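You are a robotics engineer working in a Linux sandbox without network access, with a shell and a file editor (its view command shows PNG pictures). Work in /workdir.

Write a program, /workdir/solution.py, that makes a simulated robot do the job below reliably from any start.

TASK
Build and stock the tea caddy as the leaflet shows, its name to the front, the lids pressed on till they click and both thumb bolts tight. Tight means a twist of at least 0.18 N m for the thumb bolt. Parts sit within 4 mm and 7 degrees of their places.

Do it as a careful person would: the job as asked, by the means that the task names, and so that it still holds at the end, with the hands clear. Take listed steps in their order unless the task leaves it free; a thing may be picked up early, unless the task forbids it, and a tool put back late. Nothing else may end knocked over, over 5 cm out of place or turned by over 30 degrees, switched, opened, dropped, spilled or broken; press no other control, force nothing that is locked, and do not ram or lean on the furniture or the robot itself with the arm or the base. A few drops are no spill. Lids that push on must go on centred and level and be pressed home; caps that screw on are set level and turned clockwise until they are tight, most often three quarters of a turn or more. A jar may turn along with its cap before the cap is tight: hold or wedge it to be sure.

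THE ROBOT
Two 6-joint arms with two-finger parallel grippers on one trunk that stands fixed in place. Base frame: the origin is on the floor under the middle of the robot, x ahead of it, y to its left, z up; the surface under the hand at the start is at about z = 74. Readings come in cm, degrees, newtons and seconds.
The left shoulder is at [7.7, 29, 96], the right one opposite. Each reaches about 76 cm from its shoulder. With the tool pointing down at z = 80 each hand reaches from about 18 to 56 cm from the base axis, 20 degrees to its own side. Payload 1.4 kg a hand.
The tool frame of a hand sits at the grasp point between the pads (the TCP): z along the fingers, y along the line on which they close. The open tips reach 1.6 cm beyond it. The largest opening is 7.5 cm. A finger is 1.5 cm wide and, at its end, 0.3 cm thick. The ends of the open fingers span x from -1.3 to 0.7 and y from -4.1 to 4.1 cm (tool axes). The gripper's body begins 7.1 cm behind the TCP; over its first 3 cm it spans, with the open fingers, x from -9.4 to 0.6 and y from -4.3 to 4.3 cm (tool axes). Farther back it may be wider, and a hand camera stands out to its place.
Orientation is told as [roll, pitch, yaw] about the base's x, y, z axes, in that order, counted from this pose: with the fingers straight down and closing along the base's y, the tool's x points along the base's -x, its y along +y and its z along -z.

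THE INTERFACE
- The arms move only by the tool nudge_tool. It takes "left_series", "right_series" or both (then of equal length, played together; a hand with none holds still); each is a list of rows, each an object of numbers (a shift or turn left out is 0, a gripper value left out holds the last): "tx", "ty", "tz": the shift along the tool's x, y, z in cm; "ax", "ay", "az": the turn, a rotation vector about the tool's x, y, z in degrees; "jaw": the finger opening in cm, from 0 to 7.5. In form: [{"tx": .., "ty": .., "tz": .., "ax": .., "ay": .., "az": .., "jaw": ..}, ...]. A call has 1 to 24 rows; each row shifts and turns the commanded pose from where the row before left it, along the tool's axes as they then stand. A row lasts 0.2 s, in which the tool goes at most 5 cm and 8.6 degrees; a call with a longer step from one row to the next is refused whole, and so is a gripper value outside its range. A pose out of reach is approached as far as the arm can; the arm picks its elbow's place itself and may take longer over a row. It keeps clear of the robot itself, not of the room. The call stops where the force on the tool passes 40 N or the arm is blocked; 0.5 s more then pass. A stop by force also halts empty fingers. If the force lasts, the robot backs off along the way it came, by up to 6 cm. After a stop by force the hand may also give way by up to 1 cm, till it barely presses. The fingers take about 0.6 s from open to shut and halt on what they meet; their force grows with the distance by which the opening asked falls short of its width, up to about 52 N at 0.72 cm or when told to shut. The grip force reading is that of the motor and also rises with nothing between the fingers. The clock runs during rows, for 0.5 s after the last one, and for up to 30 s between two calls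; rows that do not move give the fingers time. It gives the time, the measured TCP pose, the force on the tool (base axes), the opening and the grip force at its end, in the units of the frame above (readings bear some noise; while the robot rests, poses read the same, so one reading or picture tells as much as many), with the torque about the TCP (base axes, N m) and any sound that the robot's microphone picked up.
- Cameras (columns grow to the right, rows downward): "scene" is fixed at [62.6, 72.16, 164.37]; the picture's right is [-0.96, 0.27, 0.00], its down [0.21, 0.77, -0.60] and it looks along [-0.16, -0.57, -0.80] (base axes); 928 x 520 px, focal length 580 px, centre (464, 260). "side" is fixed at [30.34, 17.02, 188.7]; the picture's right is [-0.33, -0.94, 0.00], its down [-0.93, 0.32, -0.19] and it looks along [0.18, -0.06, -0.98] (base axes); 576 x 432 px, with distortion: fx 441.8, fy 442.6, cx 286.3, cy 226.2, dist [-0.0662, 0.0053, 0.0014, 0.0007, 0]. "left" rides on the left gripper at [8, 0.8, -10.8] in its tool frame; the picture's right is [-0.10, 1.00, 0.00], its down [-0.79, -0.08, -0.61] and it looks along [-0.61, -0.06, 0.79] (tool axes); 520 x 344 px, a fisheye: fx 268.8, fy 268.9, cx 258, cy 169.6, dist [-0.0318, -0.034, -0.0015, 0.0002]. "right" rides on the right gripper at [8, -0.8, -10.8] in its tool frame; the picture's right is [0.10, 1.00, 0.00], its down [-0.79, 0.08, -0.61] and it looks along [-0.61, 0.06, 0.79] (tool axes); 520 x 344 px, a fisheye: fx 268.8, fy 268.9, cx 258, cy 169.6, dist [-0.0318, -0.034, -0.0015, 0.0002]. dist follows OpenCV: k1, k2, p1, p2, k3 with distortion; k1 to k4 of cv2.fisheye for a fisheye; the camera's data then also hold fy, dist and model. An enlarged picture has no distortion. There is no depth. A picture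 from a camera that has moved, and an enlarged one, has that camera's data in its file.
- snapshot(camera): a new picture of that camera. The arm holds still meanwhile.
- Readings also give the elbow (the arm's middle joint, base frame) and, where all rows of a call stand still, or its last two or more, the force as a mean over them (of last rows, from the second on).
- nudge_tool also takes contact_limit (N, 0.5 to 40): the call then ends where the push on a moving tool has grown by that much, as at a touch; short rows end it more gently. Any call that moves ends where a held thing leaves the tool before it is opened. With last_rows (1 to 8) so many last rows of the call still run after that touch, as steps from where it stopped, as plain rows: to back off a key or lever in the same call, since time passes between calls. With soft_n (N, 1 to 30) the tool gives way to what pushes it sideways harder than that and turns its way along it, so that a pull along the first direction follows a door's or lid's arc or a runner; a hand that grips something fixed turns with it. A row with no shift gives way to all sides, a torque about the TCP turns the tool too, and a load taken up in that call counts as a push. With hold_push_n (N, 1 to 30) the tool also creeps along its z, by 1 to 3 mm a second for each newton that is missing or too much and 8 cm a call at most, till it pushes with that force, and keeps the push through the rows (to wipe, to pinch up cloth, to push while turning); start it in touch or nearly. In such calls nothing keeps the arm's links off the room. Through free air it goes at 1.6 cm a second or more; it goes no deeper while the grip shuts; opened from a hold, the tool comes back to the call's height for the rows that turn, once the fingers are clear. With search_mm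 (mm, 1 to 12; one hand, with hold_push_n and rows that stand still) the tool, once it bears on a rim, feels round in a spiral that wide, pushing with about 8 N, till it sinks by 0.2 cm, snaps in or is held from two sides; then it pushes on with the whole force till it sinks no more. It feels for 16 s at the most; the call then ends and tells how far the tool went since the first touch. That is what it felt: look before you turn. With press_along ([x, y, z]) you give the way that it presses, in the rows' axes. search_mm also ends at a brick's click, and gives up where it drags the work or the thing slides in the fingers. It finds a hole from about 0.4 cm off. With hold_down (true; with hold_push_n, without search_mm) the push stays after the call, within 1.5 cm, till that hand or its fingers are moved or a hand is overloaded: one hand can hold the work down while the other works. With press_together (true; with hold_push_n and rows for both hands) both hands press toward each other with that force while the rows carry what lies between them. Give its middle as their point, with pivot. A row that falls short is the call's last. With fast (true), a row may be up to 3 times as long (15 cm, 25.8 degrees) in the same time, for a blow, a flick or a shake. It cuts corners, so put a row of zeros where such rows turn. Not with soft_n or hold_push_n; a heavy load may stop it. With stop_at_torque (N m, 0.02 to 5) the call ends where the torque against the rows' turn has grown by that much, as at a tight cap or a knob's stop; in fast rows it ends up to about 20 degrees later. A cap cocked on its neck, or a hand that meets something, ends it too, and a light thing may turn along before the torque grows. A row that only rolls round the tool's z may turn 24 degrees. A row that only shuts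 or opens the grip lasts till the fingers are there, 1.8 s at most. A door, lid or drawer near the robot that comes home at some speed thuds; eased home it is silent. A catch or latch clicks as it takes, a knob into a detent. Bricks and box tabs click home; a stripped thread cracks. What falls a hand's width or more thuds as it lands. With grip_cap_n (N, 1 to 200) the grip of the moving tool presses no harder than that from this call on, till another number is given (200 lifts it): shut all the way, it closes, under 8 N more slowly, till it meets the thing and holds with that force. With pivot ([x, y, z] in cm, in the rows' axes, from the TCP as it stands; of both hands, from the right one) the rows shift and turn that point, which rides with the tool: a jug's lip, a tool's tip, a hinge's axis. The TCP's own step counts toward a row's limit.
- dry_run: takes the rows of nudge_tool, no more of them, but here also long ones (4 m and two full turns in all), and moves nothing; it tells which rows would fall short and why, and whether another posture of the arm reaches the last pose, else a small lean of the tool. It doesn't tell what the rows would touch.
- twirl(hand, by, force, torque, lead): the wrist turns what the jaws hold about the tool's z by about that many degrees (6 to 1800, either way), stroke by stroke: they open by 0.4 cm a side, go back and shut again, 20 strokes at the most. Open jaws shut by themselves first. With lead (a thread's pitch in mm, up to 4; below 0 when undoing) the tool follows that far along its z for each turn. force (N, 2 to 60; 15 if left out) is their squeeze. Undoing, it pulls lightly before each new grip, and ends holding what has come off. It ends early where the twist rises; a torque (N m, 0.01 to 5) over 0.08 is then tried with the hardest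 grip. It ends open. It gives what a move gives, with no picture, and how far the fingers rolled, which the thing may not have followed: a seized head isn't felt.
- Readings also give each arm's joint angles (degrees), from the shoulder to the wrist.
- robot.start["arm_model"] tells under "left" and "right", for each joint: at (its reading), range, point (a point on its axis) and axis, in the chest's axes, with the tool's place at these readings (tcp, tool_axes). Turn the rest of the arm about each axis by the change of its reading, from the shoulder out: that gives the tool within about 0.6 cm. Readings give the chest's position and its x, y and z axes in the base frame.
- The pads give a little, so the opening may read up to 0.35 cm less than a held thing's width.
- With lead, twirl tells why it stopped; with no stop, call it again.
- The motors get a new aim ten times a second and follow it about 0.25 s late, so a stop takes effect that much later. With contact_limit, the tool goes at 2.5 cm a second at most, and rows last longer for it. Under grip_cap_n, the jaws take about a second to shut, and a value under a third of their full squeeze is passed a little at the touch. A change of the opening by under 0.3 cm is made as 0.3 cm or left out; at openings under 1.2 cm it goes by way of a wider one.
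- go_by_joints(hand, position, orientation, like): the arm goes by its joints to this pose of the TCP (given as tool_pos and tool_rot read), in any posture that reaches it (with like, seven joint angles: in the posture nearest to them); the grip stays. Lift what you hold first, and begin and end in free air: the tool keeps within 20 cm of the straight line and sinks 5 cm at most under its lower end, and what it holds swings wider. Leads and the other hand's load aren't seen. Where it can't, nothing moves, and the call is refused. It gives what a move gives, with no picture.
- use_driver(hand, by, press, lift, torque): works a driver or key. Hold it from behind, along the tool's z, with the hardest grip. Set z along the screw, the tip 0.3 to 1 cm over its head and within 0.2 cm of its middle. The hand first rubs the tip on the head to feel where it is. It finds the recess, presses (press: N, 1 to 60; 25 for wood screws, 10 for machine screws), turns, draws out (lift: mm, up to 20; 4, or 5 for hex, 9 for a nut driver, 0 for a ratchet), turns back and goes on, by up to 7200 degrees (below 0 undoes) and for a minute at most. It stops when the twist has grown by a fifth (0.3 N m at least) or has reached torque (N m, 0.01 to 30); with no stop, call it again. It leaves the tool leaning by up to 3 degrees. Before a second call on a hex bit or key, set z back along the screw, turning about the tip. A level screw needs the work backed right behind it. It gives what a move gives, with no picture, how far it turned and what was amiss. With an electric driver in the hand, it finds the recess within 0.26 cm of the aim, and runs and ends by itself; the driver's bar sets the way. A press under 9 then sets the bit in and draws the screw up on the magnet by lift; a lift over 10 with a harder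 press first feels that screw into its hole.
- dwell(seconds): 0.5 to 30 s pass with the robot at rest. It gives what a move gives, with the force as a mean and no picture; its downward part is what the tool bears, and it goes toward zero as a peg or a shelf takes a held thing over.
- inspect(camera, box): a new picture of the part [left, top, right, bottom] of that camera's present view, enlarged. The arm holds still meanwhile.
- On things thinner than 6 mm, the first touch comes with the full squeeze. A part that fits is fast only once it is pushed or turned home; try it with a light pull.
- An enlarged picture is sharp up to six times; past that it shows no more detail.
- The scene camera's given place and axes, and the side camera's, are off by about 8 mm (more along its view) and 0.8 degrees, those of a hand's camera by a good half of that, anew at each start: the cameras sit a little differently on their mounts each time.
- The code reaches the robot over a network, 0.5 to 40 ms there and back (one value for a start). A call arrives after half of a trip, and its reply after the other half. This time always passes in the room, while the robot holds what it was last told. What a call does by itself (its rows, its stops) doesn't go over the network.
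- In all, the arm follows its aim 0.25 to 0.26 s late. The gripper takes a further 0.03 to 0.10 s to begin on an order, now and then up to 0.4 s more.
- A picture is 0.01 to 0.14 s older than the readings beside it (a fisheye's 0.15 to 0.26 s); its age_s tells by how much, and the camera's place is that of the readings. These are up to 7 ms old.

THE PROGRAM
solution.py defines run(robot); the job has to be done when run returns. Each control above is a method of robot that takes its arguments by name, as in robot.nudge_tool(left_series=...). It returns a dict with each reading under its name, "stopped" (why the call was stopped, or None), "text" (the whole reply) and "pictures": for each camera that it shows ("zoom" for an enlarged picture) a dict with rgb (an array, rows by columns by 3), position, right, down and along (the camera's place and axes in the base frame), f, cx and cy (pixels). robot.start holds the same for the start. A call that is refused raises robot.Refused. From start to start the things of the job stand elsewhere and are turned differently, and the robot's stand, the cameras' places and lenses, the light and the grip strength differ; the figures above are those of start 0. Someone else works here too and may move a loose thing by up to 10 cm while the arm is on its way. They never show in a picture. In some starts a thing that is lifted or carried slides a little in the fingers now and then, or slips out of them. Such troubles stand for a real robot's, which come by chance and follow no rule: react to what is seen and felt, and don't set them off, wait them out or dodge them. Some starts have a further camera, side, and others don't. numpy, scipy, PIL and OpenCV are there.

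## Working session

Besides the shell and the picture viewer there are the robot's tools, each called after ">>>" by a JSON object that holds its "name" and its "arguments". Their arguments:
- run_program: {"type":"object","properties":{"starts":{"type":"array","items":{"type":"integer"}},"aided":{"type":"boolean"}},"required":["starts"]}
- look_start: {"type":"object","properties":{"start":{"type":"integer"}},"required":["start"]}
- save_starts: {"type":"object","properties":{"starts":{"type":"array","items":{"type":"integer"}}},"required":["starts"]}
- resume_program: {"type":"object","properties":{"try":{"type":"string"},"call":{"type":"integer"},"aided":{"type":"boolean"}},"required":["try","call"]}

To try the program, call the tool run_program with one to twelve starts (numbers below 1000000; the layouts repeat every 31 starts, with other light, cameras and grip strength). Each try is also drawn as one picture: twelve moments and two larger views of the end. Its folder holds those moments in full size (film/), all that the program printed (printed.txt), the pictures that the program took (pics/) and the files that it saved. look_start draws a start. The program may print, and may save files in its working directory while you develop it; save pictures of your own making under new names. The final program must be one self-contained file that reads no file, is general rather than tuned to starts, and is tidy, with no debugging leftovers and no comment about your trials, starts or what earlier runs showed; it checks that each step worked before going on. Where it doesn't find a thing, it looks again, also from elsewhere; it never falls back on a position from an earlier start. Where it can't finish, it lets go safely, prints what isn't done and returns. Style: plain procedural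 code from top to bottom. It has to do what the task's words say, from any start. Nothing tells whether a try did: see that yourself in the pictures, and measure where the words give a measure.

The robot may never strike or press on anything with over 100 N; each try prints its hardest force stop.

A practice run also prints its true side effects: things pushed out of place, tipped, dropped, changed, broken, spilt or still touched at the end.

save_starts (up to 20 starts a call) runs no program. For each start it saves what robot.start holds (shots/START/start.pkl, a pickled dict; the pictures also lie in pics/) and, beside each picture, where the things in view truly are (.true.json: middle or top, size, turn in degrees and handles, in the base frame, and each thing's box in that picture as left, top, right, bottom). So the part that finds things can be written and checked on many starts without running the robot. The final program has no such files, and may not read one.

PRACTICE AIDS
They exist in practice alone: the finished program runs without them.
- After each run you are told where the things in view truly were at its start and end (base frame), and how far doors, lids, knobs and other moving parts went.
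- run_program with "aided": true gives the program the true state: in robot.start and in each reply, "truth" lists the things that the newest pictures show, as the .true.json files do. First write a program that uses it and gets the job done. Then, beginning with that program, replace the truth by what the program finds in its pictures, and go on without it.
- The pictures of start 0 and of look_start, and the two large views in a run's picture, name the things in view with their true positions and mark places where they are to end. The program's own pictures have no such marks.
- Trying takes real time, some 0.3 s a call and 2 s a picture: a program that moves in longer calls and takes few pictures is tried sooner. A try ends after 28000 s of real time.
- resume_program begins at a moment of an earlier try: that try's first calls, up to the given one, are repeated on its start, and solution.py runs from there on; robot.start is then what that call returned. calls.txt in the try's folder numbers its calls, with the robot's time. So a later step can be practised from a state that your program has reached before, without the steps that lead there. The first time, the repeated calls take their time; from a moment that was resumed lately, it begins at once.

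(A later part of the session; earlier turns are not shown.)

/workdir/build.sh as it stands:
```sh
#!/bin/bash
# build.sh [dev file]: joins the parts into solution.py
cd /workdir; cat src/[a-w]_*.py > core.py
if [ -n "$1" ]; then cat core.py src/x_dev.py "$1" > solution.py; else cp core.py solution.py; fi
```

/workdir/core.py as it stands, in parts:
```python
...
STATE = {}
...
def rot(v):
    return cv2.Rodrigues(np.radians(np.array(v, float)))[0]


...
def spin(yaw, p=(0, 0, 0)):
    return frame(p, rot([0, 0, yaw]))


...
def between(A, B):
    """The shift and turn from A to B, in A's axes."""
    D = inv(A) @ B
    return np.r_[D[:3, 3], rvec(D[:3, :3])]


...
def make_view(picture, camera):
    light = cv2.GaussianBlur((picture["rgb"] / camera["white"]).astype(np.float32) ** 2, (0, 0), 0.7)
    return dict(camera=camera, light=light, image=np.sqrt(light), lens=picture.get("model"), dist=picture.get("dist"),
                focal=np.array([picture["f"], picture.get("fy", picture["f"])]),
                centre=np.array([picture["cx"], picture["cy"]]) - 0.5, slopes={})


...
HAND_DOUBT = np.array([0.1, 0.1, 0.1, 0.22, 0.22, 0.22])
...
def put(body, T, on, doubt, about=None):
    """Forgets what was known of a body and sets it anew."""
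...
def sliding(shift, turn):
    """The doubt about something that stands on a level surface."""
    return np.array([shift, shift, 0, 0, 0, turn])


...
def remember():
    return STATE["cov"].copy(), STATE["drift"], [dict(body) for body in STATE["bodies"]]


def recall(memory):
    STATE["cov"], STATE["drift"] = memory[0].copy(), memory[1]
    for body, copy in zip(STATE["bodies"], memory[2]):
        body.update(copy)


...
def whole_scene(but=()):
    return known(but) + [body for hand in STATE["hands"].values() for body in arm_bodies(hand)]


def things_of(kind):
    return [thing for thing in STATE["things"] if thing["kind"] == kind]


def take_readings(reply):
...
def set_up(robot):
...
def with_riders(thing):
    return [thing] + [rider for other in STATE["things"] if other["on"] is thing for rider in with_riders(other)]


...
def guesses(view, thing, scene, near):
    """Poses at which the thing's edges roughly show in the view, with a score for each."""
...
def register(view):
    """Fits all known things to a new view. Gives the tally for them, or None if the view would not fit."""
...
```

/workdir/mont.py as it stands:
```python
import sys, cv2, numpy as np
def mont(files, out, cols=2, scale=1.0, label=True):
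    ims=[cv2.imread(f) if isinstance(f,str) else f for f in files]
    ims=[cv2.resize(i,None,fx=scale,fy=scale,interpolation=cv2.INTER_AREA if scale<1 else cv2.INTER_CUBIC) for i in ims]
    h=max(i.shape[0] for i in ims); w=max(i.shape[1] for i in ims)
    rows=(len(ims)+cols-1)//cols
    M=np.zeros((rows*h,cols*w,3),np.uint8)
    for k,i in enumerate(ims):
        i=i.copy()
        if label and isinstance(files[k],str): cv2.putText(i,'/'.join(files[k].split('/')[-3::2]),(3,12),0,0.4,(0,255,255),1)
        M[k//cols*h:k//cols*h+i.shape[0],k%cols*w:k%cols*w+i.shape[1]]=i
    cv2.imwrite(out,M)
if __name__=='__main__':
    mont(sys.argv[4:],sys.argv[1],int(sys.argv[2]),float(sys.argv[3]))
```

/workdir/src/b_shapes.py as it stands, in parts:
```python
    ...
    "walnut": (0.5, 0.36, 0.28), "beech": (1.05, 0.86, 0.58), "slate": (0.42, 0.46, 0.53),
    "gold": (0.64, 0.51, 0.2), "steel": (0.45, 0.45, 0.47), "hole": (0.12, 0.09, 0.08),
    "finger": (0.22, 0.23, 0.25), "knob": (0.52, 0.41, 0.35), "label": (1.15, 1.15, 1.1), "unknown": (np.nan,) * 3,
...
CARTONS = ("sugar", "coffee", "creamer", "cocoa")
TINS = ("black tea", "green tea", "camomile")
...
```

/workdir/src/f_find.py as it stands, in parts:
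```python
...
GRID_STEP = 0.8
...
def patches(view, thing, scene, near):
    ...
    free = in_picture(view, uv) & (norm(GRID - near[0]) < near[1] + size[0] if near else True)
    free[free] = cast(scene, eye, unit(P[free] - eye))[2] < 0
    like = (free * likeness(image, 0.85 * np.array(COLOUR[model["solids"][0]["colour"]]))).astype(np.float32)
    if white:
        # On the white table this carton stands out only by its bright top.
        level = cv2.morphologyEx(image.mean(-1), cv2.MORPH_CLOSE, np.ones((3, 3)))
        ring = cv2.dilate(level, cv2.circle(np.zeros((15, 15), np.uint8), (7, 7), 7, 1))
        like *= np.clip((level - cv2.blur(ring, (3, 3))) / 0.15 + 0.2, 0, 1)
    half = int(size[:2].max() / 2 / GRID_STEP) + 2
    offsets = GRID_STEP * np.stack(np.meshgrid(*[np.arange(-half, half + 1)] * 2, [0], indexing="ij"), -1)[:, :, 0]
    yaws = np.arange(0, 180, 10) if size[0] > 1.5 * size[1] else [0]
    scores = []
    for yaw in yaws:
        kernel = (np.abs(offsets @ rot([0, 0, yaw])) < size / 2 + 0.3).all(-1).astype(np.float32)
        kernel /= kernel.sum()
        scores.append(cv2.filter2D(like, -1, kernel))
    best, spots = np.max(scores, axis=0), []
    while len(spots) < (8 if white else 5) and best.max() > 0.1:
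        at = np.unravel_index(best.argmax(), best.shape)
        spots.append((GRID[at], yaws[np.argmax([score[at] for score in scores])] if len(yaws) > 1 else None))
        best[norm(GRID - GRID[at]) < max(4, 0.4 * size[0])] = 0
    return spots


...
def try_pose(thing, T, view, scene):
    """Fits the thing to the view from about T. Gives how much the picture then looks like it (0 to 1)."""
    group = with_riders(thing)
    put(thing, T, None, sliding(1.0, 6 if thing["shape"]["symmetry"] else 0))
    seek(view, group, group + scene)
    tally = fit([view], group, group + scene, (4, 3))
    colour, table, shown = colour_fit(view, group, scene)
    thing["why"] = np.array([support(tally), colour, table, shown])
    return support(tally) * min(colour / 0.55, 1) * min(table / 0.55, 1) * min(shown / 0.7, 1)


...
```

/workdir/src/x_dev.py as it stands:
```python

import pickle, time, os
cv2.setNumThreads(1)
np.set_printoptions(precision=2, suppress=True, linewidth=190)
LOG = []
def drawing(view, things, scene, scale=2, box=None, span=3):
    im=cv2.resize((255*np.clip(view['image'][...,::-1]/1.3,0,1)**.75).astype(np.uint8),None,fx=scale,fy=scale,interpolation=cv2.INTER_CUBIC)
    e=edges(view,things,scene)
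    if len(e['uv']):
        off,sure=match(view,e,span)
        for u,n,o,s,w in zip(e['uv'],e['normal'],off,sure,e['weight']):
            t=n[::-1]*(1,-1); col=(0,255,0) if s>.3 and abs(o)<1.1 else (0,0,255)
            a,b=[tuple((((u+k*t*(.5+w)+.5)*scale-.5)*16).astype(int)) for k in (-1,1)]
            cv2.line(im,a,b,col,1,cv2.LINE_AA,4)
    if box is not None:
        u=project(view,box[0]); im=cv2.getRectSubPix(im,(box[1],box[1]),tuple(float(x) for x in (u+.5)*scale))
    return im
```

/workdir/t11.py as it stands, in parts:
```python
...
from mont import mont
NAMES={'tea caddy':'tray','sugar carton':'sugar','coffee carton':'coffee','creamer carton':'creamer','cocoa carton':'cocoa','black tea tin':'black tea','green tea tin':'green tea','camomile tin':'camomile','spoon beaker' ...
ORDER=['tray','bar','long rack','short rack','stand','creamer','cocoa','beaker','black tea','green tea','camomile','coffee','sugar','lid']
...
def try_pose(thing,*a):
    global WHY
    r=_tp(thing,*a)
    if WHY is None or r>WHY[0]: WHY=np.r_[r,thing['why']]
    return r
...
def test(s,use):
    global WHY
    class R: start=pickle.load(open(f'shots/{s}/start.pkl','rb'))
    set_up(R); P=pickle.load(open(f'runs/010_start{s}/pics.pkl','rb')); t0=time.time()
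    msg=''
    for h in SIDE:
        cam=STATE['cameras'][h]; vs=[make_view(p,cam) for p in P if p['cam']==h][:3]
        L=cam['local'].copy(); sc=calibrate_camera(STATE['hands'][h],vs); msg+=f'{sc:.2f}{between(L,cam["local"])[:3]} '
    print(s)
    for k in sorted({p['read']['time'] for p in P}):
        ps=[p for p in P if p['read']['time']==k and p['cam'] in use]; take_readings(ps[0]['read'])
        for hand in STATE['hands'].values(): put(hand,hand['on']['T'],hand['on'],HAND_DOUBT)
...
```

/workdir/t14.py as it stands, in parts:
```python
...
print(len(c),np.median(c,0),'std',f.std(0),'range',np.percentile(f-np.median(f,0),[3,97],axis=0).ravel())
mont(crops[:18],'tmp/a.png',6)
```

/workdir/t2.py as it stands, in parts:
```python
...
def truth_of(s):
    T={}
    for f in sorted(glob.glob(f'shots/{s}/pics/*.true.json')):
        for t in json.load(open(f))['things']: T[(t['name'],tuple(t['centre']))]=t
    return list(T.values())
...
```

```bash
cd /workdir && python3 - <<'E'
s=open('src/b_shapes.py').read()
s=s.replace('"gold": (0.64, 0.51, 0.2)','"gold": (0.56, 0.44, 0.14)')
open('src/b_shapes.py','w').write(s)
s=open('src/f_find.py').read()
a=s.index("        kernel = (np.abs("); b=s.index("    best, spots =")
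s=s[:a]+'''        beyond = (np.abs(offsets @ rot([0, 0, yaw])) - size / 2).max(-1)
        core, rim = beyond < 0.3, (beyond > 2.5) & (beyond < 4.2)
        scores.append(cv2.filter2D(like, -1, (core / core.sum() - rim / rim.sum()).astype(np.float32)))
'''+s[b:]
s=s.replace("half = int(size[:2].max() / 2 / GRID_STEP) + 2","half = int((size[:2].max() / 2 + 4.5) / GRID_STEP)")
s=s.replace("min(colour / 0.55, 1)","min(colour / 0.45, 1)").replace("best.max() > 0.1","best.max() > 0.07")
open('src/f_find.py','w').write(s)
E
./build.sh; export OMP_NUM_THREADS=1; python3 t11.py left,right,scene 0 1 2 3 4 5 > tmp/o1 2>&1 & python3 t11.py left,right,scene 6 8 10 13 14 18 >tmp/o2 2>&1; wait; cat tmp/o1 tmp/o2
```

```text
0
  tray 0.91 [stand [0.6  0.6  0.68 0.77 0.75]] lid 0.72  12s
  dev 0.4 []
1
  no tray
  tray 0.90 long  0.77 [short rack [0.21 0.21 0.47 0.74 0.98]] [stand [0.39 0.39 0.7  0.57 0.97]] [beaker [0.69 0.69 0.53 0.94 1.  ]] lid 0.80 [lid [0.57 0.78 0.33 0.94 1.  ]]  14s
  [stand [0.38 0.68 0.74 0.76 0.39]] lid 0.79 [lid [0.65 0.9  0.32 0.91 1.  ]]  20s
  dev 1.0 []
2
  tray 0.86 lid 0.76 [lid [0.69 0.83 0.37 0.89 1.  ]]  13s
  dev 0.5 []
3
  tray 0.89 [stand [0.7  0.76 0.51 0.91 0.64]] [beaker [0.59 0.87 0.3  0.86 1.  ]] [lid [0.63 0.74 0.38 0.85 1.  ]]  12s
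  lid 0.79  19s
  dev 0.4 []
4
  tray 0.87 [cocoa [0.46 0.95 0.6  0.94 0.34]] lid 0.80  12s
  dev 0.4 []
5
  tray 0.87 [bar [0.38 0.94 0.81 0.9  0.28]] [long rack [0.54 0.54 0.58 0.62 1.  ]]  13s
  dev 0.5 []
6
  tray 0.84 sc:0.43 [lid [0.59 0.67 0.39 0.96 1.  ]]  13s
  [lid [0.72 0.72 0.46 0.89 1.  ]]  14s
  [lid [0.57 0.57 0.47 0.84 1.  ]]  16s
  [lid [0.3  0.42 0.32 0.72 1.  ]]  16s
  dev 1.3 ['lid']
8
  tray 0.89 lid 0.80 lid 0.77  13s
  dev 0.4 []
10
  tray 0.80 lid 0.79 lid 0.73  13s
  dev 0.7 []
13
  tray 0.82 lid 0.80 [lid [0.62 0.71 0.39 0.72 1.  ]]  12s
  lid 0.80 lid 0.77  14s
  dev 0.4 []
14
  tray 0.91 [lid [0.69 0.81 0.38 0.91 1.  ]]  12s
  [lid [0.63 0.82 0.35 0.92 1.  ]]  14s
  [lid [0.58 0.9  0.29 0.79 1.  ]]  15s
  lid 0.79  16s
  dev 0.9 []
18
  tray 0.86 bar 0.77 [stand [0.35 0.35 0.63 0.68 1.  ]] lid 0.77  13s
  [stand [0.5  0.5  0.53 0.86 1.  ]]  19s
  [stand [0.45 0.74 0.71 0.92 0.42]]  24s
  [stand [0.37 0.41 0.55 0.82 0.63]]  28s
  dev 60.7 ['stand', 'post', 'post', 'bolt', 'bolt']
```

```bash
cd /workdir; cat > t15.py <<'E'
from t11 import *
crops=[]
for s in (18,3):
    class R: start=pickle.load(open(f'shots/{s}/start.pkl','rb'))
    set_up(R); P=pickle.load(open(f'runs/010_start{s}/pics.pkl','rb')); tr=truth_of(s)
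    for t in tr:
        kind=NAMES.get(t['name'],t['name'])
        if kind in CARTONS+TINS+('beaker','tray','bar'):
            th=things_of(kind)[0]; put(th,spin(t['yaw'],[*t['centre'][:2],74]),None,sliding(.1,.5)); th['known']=True
    ps=[t for t in tr if t['name']=='handle post']; T0=spin(ps[0]['yaw'],[*np.mean([t['centre'][:2] for t in ps],0),74]); su=things_of('stand')[0]
    for p in P:
        take_readings(p['read'])
        for hand in STATE['hands'].values(): put(hand,hand['on']['T'],hand['on'],HAND_DOUBT)
        v=make_view(p,STATE['cameras'][p['cam']]); tl=register(v)
        if tl is None or p['cam']!='right': continue
        sc=whole_scene(); m=remember(); g=guesses(v,su,sc,None)
        r=try_pose(su,T0,v,sc); gr=with_riders(su); crops.append(drawing(v,gr,gr+sc,3,(T0[:3,3]+[3,0,5],400)))
        print(s,p['cam'],'%.2f'%r,su['why'],[(round(a,2),between(T0,T)[[0,1,5]].round()) for a,T in g[:3]]); recall(m)
mont(crops,'tmp/a.png',4)
E
OMP_NUM_THREADS=1 python3 t15.py
```

```text
18 right 0.40 [0.74 0.79 0.98 0.38] [(np.float64(0.24), array([ -12.,   -8., -166.])), (np.float64(0.39), array([ -27.,   43., -151.])), (np.float64(0.14), array([  -3.,   -4., -106.]))]
18 right 0.89 [0.89 0.78 0.97 1.  ] [(np.float64(0.35), array([  -2.,   12., -166.])), (np.float64(0.24), array([  -4.,   16., -151.])), (np.float64(0.2), array([  -5.,   17., -151.]))]
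18 right 0.43 [0.74 0.71 0.92 0.4 ] [(np.float64(0.22), array([ -14.,  -10., -166.])), (np.float64(0.23), array([  6.,   2., 149.])), (np.float64(0.2), array([-14., -12., 104.]))]
18 right 0.87 [0.87 0.8  0.92 0.8 ] [(np.float64(0.41), array([  -1.,   11., -166.])), (np.float64(0.24), array([ -9., -13.,  89.])), (np.float64(0.24), array([ -28.,   43., -151.]))]
3 right 0.92 [0.95 0.74 0.94 0.68] [(np.float64(0.26), array([-14.,  -1., -82.])), (np.float64(0.39), array([  1.,  11., 173.])), (np.float64(0.46), array([-0., -0., -7.]))]
3 right 0.90 [0.9  0.8  0.91 1.  ] [(np.float64(0.6), array([  -0.,   11., -172.])), (np.float64(0.27), array([  -1.,   15., -172.])), (np.float64(0.22), array([ -12.,    1., -172.]))]
3 right 0.91 [0.91 0.8  0.94 1.  ] [(np.float64(0.51), array([  1.,  11., 173.])), (np.float64(0.29), array([  5.,  15., 143.])), (np.float64(0.28), array([  6.,  14., 143.]))]
3 right 0.88 [0.88 0.79 0.94 0.99] [(np.float64(0.52), array([  1.,  11., 173.])), (np.float64(0.23), array([ -12.,    1., -172.])), (np.float64(0.27), array([ 4., 17., 98.]))]
```

View /workdir/tmp/a.png

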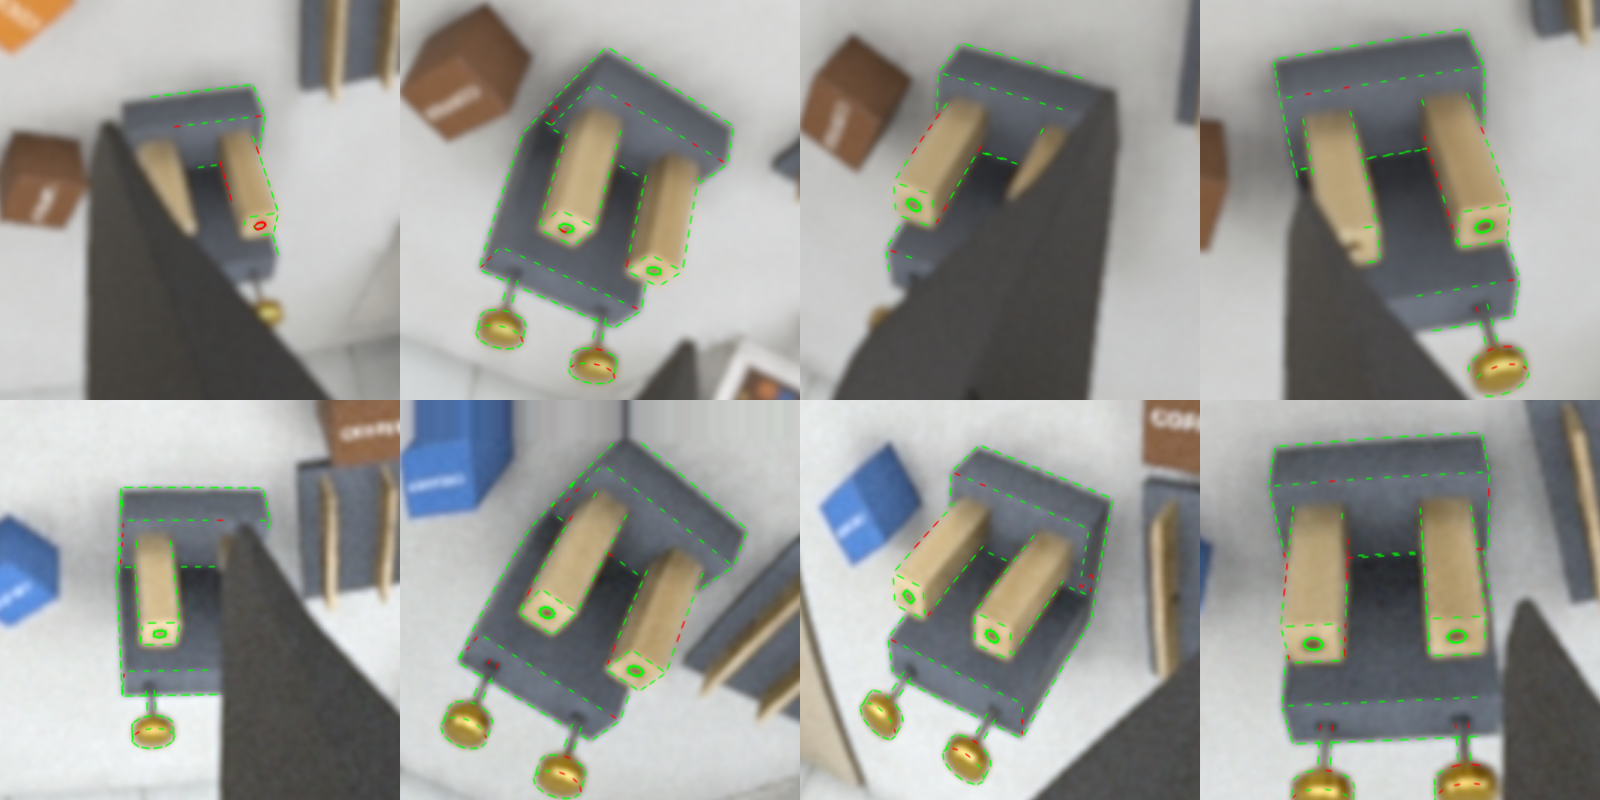

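```bash
cd /workdir; ls; ls src runs; wc -l src/*; cat build.sh; cat src/a_head.py src/b_shapes.py
```

```text
__pycache__
build.sh
bundle.py
core.py
dev.py
e1.py
kin.py
models.py
mont.py
pics
runs
shots
solution.py
src
start0
t1.py
t10.py
t11.py
t12.py
t13.py
t14.py
t15.py
t2.py
t3.py
t4.py
t5.py
t6.py
t7.py
t8.py
t9.py
tmp
vis.py
runs:
002_start0
003_start3
004_start1
004_start10
004_start13
004_start14
004_start3
004_start8
005_start0
006_start15
007_start15
008_start15
009_start15
010_start0
010_start1
010_start10
010_start13
010_start14
010_start18
010_start2
010_start3
010_start4
010_start5
010_start6
010_start8

src:
a_head.py
b_shapes.py
c_vision.py
d_belief.py
e_motion.py
f_find.py
x_dev.py
  178 src/a_head.py
  129 src/b_shapes.py
  182 src/c_vision.py
  238 src/d_belief.py
   97 src/e_motion.py
  151 src/f_find.py
   17 src/x_dev.py
  992 total
#!/bin/bash
# build.sh [dev file]: joins the parts into solution.py
cd /workdir; cat src/[a-w]_*.py > core.py
if [ -n "$1" ]; then cat core.py src/x_dev.py "$1" > solution.py; else cp core.py solution.py; fi
"""Builds and stocks the tea caddy.

Every part is tracked by fitting the edges of its model to the pictures. One filter holds the poses of the parts
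together with the errors of the arms and cameras, so each picture also calibrates the robot. Units: cm and degrees.
"""
import itertools

import cv2
import numpy as np
from scipy.spatial import ConvexHull
from scipy.spatial.transform import Rotation

TABLE = 74.0
UP = np.array([0.0, 0.0, 1.0])
SIDE = {"left": 1, "right": -1}
OTHER = {"left": "right", "right": "left"}
STATE = {}


# ---------------------------------------------------------------- geometry

def rot(v):
    return cv2.Rodrigues(np.radians(np.array(v, float)))[0]


def rvec(R):
    return Rotation.from_matrix(R).as_rotvec(degrees=True)


def frame(p=(0, 0, 0), R=np.eye(3)):
    T = np.eye(4)
    T[:3, :3], T[:3, 3] = R, p
    return T


def inv(T):
    return frame(-T[:3, :3].T @ T[:3, 3], T[:3, :3].T)


def spin(yaw, p=(0, 0, 0)):
    return frame(p, rot([0, 0, yaw]))


def raised(T, height):
    return frame(height * UP) @ T


def screw(x):
    return frame(x[:3], rot(x[3:]))


def between(A, B):
    """The shift and turn from A to B, in A's axes."""
    D = inv(A) @ B
    return np.r_[D[:3, 3], rvec(D[:3, :3])]


def adjoint(T):
    """Turns a small motion in T's own axes into one in the axes that T is given in."""
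    A = np.kron(np.eye(2), T[:3, :3])
    A[:3, 3:] = np.radians(np.cross(T[:3, 3], T[:3, :3].T).T)
    return A


def carry(T, P):
    return np.asarray(P, float) @ T[:3, :3].T + T[:3, 3]


def norm(v):
    return np.linalg.norm(v, axis=-1)


def unit(v):
    return v / np.maximum(norm(v), 1e-9)[..., None]


def wrap(angle, period=360):
    return (angle + period / 2) % period - period / 2


def heading(v):
    return np.degrees(np.arctan2(v[1], v[0]))


def lean(T):
    return np.degrees(np.arccos(np.clip(T[2, 2], -1, 1)))


def tool(p, yaw=0, tilt=0, roll=0):
    """A tool pose: fingers down, then tilted forward about the closing line, then turned."""
    return frame(p, rot([0, 0, yaw]) @ rot([0, -tilt, 0]) @ rot([roll, 0, 0]) @ np.diag([-1, 1, -1]))


def tool_angles(T):
    yaw, pitch, roll = Rotation.from_matrix(T[:3, :3] @ np.diag([-1, 1, -1])).as_euler("ZYX", degrees=True)
    return yaw, -pitch, roll


# ---------------------------------------------------------------- arm kinematics

FOOT = np.array([6.0, 30.0, 96.0])
UPPER_ARM, FOREARM, WRIST, ELBOW_KINK = 26.4, 25.225, 7.4, 13.77
WRIST_TO_TCP = np.array([4.4, 0.0, 16.63])
LOWEST = np.array([-100.0, -60, 17, -87, 3, -117])
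HIGHEST = np.array([120.0, 116, 160, 87, 177, 117])


def mirror(T, side):
    M = np.diag([1, SIDE[side], 1, 1])
    return M @ T @ M


def linkage(q):
    """The left arm's shoulder, elbow and two wrist points, and the tool's pose, for these joint angles."""
    turn, pitch, sway, roll = np.radians([-q[0], 90 - q[1] - q[2] - q[3], q[4] - 90, q[5]])
    out, across = np.array([np.cos(turn), np.sin(turn), 0]), np.array([-np.sin(turn), np.cos(turn), 0])
    slopes = np.r_[0, np.radians([90 - q[1], 90 + ELBOW_KINK - q[1] - q[2]]), pitch][:, None]
    ways = out * np.cos(slopes) + UP * np.sin(slopes)
    points = FOOT + np.cumsum(ways * [[2], [UPPER_ARM], [FOREARM], [WRIST]], axis=0)
    z = ways[3] * np.cos(sway) + across * np.sin(sway)
    x, y = out * np.sin(pitch) - UP * np.cos(pitch), across * np.cos(sway) - ways[3] * np.sin(sway)
    R = np.array([x * np.cos(roll) - y * np.sin(roll), x * np.sin(roll) + y * np.cos(roll), z]).T
    return points, frame(points[3] + R @ WRIST_TO_TCP, R)


def forward(q, side):
    return mirror(linkage(q)[1], side)


def inverse(T, side):
    T = mirror(T, side)
    x, z = T[:3, 0], T[:3, 2]
    wrist = T[:3, 3] - T[:3, :3] @ WRIST_TO_TCP - FOOT
    turn = np.arctan2(wrist[1], wrist[0])
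    out, across = np.array([np.cos(turn), np.sin(turn), 0]), np.array([-np.sin(turn), np.cos(turn), 0])
    pitch, sway = np.arctan2(z[2], z @ out), np.arcsin(np.clip(z @ across, -1, 1))
    u, v = wrist @ out - 2 - WRIST * np.cos(pitch), wrist[2] - WRIST * np.sin(pitch)
    bend = np.arccos(np.clip((u * u + v * v - UPPER_ARM ** 2 - FOREARM ** 2) / (2 * UPPER_ARM * FOREARM), -1, 1))
    rise = np.arctan2(v, u) + np.arctan2(FOREARM * np.sin(bend), UPPER_ARM + FOREARM * np.cos(bend))
    x0 = out * np.sin(pitch) - UP * np.cos(pitch)
    y0 = across * np.cos(sway) - (out * np.cos(pitch) + UP * np.sin(pitch)) * np.sin(sway)
    q = np.degrees([-turn, -rise, bend, rise - bend - pitch, sway, np.arctan2(-x @ y0, x @ x0)])
    return wrap(q + [0, 90, ELBOW_KINK, -ELBOW_KINK, 90, 0])


def gravity_load(q):
    """About how hard the arm's weight bends each joint."""
    upper, fore, pitch, sway = np.radians(
        [90 - q[1], 90 + ELBOW_KINK - q[1] - q[2], 90 - q[1] - q[2] - q[3], q[4] - 90])
    wrist = (1 + np.cos(sway)) / 2 * np.cos(pitch)
    elbow = 0.6 * np.cos(fore) + wrist / 4
    return np.array([0, np.cos(upper) + elbow, elbow, wrist, np.sin(sway) * np.sin(pitch), 0])


def footing(side, errors):
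    foot = frame(FOOT * [1, SIDE[side], 1])
    return foot @ screw(errors[12:18]) @ inv(foot)


def true_pose(side, q, errors):
    """Where the tool really is at these readings, given joint offsets, sag, and errors of the foot and the tool."""
    bent = q + errors[:6] + errors[6:12] * gravity_load(q)
    return footing(side, errors) @ forward(bent, side) @ screw(errors[18:])


def joints_for(hand, T):
    """The joint readings at which the hand is really at T."""
    side, errors = hand["side"], hand["on"]["errors"]
    q = bent = inverse(inv(footing(side, errors)) @ T @ inv(screw(errors[18:]) @ hand["local"]), side)
    for _ in range(3):
        q = bent - errors[:6] - errors[6:12] * gravity_load(q)
    return q


def joint_room(q):
    return min((q - LOWEST).min(), (HIGHEST - q).min())


# ---------------------------------------------------------------- models of the parts

COLOUR = {
    "walnut": (0.5, 0.36, 0.28), "beech": (1.05, 0.86, 0.58), "slate": (0.42, 0.46, 0.53),
    "gold": (0.56, 0.44, 0.14), "steel": (0.45, 0.45, 0.47), "hole": (0.12, 0.09, 0.08),
    "finger": (0.22, 0.23, 0.25), "knob": (0.52, 0.41, 0.35), "label": (1.15, 1.15, 1.1), "unknown": (np.nan,) * 3,
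    "sugar": (1.16, 1.15, 1.15), "coffee": (0.56, 0.38, 0.27), "creamer": (0.35, 0.56, 0.94),
    "cocoa": (1.06, 0.62, 0.26), "black tea": (0.58, 0.5, 0.86), "green tea": (0.42, 0.68, 0.45),
    "camomile": (1.1, 0.9, 0.4), "beaker": (1.06, 0.5, 0.47), "inside": (0.42, 0.12, 0.1), "tea": (0.6, 0.6, 0.58),
}
CARTONS = ("sugar", "coffee", "creamer", "cocoa")
TINS = ("black tea", "green tea", "camomile")
FLOOR, RIM, PITCH, SOCKET, SOCKET_FLOOR = 1.2, 4.0, 5.8, 14.2, 2.6
TIN_HEIGHT, POST_HEIGHT, BAR_HEIGHT, BOLT_LENGTH = 7.4, 9.6, 2.0, 12.8
# The holders that parts come in, and the parts' places in them.
HOLDERS = {
    "long divider": ("long rack", [frame((0, 0, 0.4))]),
    "short divider": ("short rack", [spin(90, (x, 0, 0.4)) for x in (-4.2, 0, 4.2)]),
    "post": ("stand", [frame((x, 0, 0.4)) for x in (-2.8, 2.8)]),
    "bolt": ("stand", [frame((x, 5.5, 0.4)) for x in (-3, 3)]),
}
# Sections of a finger from its tip back: z, the two edges in x, and the thickness.
FINGER = ((1.65, -0.58, 0.53, 0.29), (0.3, -1.8, 0.67, 0.43), (-1.2, -2.75, 0.67, 0.7), (-3.2, -4.0, 0.72, 1.47),
          (-6.3, -8.5, 0.85, 2.5))


def block(x0, x1, y0, y1, z0, z1, colour, edges=True):
    low, high = np.sort([[x0, x1], [y0, y1], [z0, z1]]).T
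    corners = np.array(list(itertools.product(*zip(low, high))), float)
    lines = [corners[[i, i | b]] for i in range(8) for b in (1, 2, 4) if edges and not i & b]
    return dict(normals=np.r_[np.eye(3), -np.eye(3)], limits=np.r_[high, -low], radius=0, colour=colour,
                lines=lines, rounds=[], corners=corners)


def drum(radius, z0, z1, colour, x=0, y=0, edges=True):
    corners = np.array(list(itertools.product((x - radius, x + radius), (y - radius, y + radius), (z0, z1))))
    return dict(normals=np.array([UP, -UP]), limits=np.array([z1, -z0]), radius=radius, centre=np.array([x, y]),
                colour=colour, lines=[], rounds=[(x, y, radius, z0, z1)] if edges else [], corners=corners)


def wedge(corners, colour, lines=()):
    corners = np.array(corners, float)
    planes = np.unique(ConvexHull(corners).equations.round(6), axis=0)
    return dict(normals=planes[:, :3], limits=-planes[:, 3], radius=0, colour=colour,
                lines=[corners[list(line)] for line in lines], rounds=[], corners=corners)


def shape(solids, symmetry=180):
    """Convex solids in one frame; symmetry is the turn about z after which it looks the same (0 if round)."""
    corners = np.vstack([s["corners"] for s in solids])
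    return dict(solids=solids, low=corners.min(0), high=corners.max(0), symmetry=symmetry,
                lines=np.array([line for s in solids for line in s["lines"]]).reshape(-1, 2, 3),
                rounds=[r for s in solids for r in s["rounds"]])


def tray_shape():
    solids = [block(-11.85, 11.85, -6.05, 6.05, 0, FLOOR, "walnut", False)]
    near, far = SOCKET - 1.14, SOCKET + 1.14
    for i in (-1, 1):
        solids += [block(-11.85, 11.85, i * 6.05, i * 6.65, 0, RIM, "walnut"),
                   block(i * 11.85, i * near, -6.65, 6.65, 0, RIM, "walnut"),
                   block(i * far, i * 16.5, -6.65, 6.65, 0, RIM, "walnut"),
                   block(i * near, i * far, -1.14, 1.14, 0, SOCKET_FLOOR, "walnut"),
                   drum(0.33, SOCKET_FLOOR, SOCKET_FLOOR + 0.01, "hole", i * SOCKET)]
        for j in (-1, 1):
            solids += [block(i * near, i * far, j * 1.14, j * 6.65, 0, RIM, "walnut"),
                       block(i * 11.35, i * 11.85, j * 0.32, j * 6.05, FLOOR, RIM, "walnut"),
                       block(i * 0.32, i * (PITCH - 0.32), j * 5.55, j * 6.05, FLOOR, RIM, "walnut"),
                       block(i * (PITCH + 0.32), i * 11.85, j * 5.55, j * 6.05, FLOOR, RIM, "walnut")]
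    return shape(solids)


def part_shapes():
    teeth = [(i * a, i * b) for i in (-1, 1) for a, b in ((0.3, PITCH - 0.3), (PITCH + 0.3, 11.8))]
    shapes = {
        "tray": tray_shape(),
        "long divider": shape([block(-11.8, 11.8, -0.25, 0.25, 0, 1.4, "beech")]
                              + [block(a, b, -0.25, 0.25, 1.4, 2.8, "beech") for a, b in teeth]),
        "short divider": shape([block(-6, 6, -0.25, 0.25, 1.4, 2.8, "beech")]
                               + [block(i * 0.3, i * 6, -0.25, 0.25, 0, 1.4, "beech") for i in (-1, 1)]),
        "long rack": shape([block(-12.45, 12.45, -1.6, 1.6, 0, 1, "slate")]),
        "short rack": shape([block(-6, 6, -6.8, 6.8, 0, 1, "slate")]),
        "stand": shape([block(-4.75, 4.75, y0, y1, 0, top, "slate")
                        for y0, y1, top in ((-2.5, 2, 3), (2, 4, 1), (4, 7, 10))], 360),
        "post": shape([block(-1.1, 1.1, -1.1, 1.1, 0, POST_HEIGHT, "beech"),
                       drum(0.34, POST_HEIGHT, POST_HEIGHT + 0.01, "hole")], 90),
        "bar": shape([block(-16.2, 16.2, -1.7, 1.7, 0, BAR_HEIGHT, "walnut")]
                     + [drum(0.35, BAR_HEIGHT, BAR_HEIGHT + 0.01, "hole", i * SOCKET) for i in (-1, 1)]),
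        "bolt": shape([drum(1.3, BOLT_LENGTH, BOLT_LENGTH + 0.9, "gold"), drum(0.27, 0, BOLT_LENGTH, "steel")], 0),
        "lid": shape([drum(2.55, 0.6, 0.9, "gold"), drum(0.9, 0.9, 2.4, "knob"), drum(2.2, 0, 0.6, "gold")], 0),
        "beaker": shape([drum(2.55, 0, TIN_HEIGHT, "beaker"), drum(2.2, TIN_HEIGHT, TIN_HEIGHT + 0.01, "inside")], 0),
    }
    for kind in CARTONS:
        shapes[kind] = shape([block(-2.55, 2.55, -2.55, 2.55, 0, 4.6, kind)], 90)
    for kind in TINS:
        shapes[kind] = shape([drum(2.55, 0, TIN_HEIGHT, kind), drum(2.56, 4.5, 6.15, "label"),
                              drum(2.25, TIN_HEIGHT, TIN_HEIGHT + 0.01, "tea", edges=False)], 0)
    return shapes


def finger_section(section, opening, sign, grow=0.0):
    z, back, front, thick = section
    inner, z = opening / 2 - min(grow, 0.05), z + grow
    return [(x, sign * (inner + y), z) for x, y in ((back - grow, 0), (front + grow, 0),
                                                    (front + grow, thick + 2 * grow), (back - grow, 0.3 + 2 * grow))]


def finger_shape(opening):
    sides, tip = [(i, i + 4) for i in range(4)], [(i, (i + 1) % 4) for i in range(4)]
    return shape([wedge(finger_section(a, opening, sign) + finger_section(b, opening, sign), "finger",
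                        sides + (tip if a is FINGER[0] else []))
                  for sign in (-1, 1) for a, b in zip(FINGER[:3], FINGER[1:])])


def gripper_shape(opening):
    """The gripper, a little oversize, as something that hides other things."""
    solids = [wedge(finger_section(a, opening, sign, 0.12) + finger_section(b, opening, sign, 0.12), "unknown")
              for sign in (-1, 1) for a, b in ((FINGER[0], FINGER[2]), (FINGER[2], FINGER[4]))]
    return shape(solids + [block(-9.8, 1.2, -5, 5, -10.3, -5.9, "unknown", False),
                           block(-10, -0.6, -3.8, 3.8, -20, -10.3, "unknown", False),
                           block(6, 10, -2.8, 2.8, -13.5, -8.8, "unknown", False),
                           block(-1, 6, -1.4, 1.4, -13.5, -11.2, "unknown", False)])


SHAPES = part_shapes()
LINKS = [shape([drum(radius, -radius, length + radius, "unknown", edges=False)])
         for radius, length in ((5.5, UPPER_ARM), (4.5, FOREARM), (4.5, WRIST))]
```

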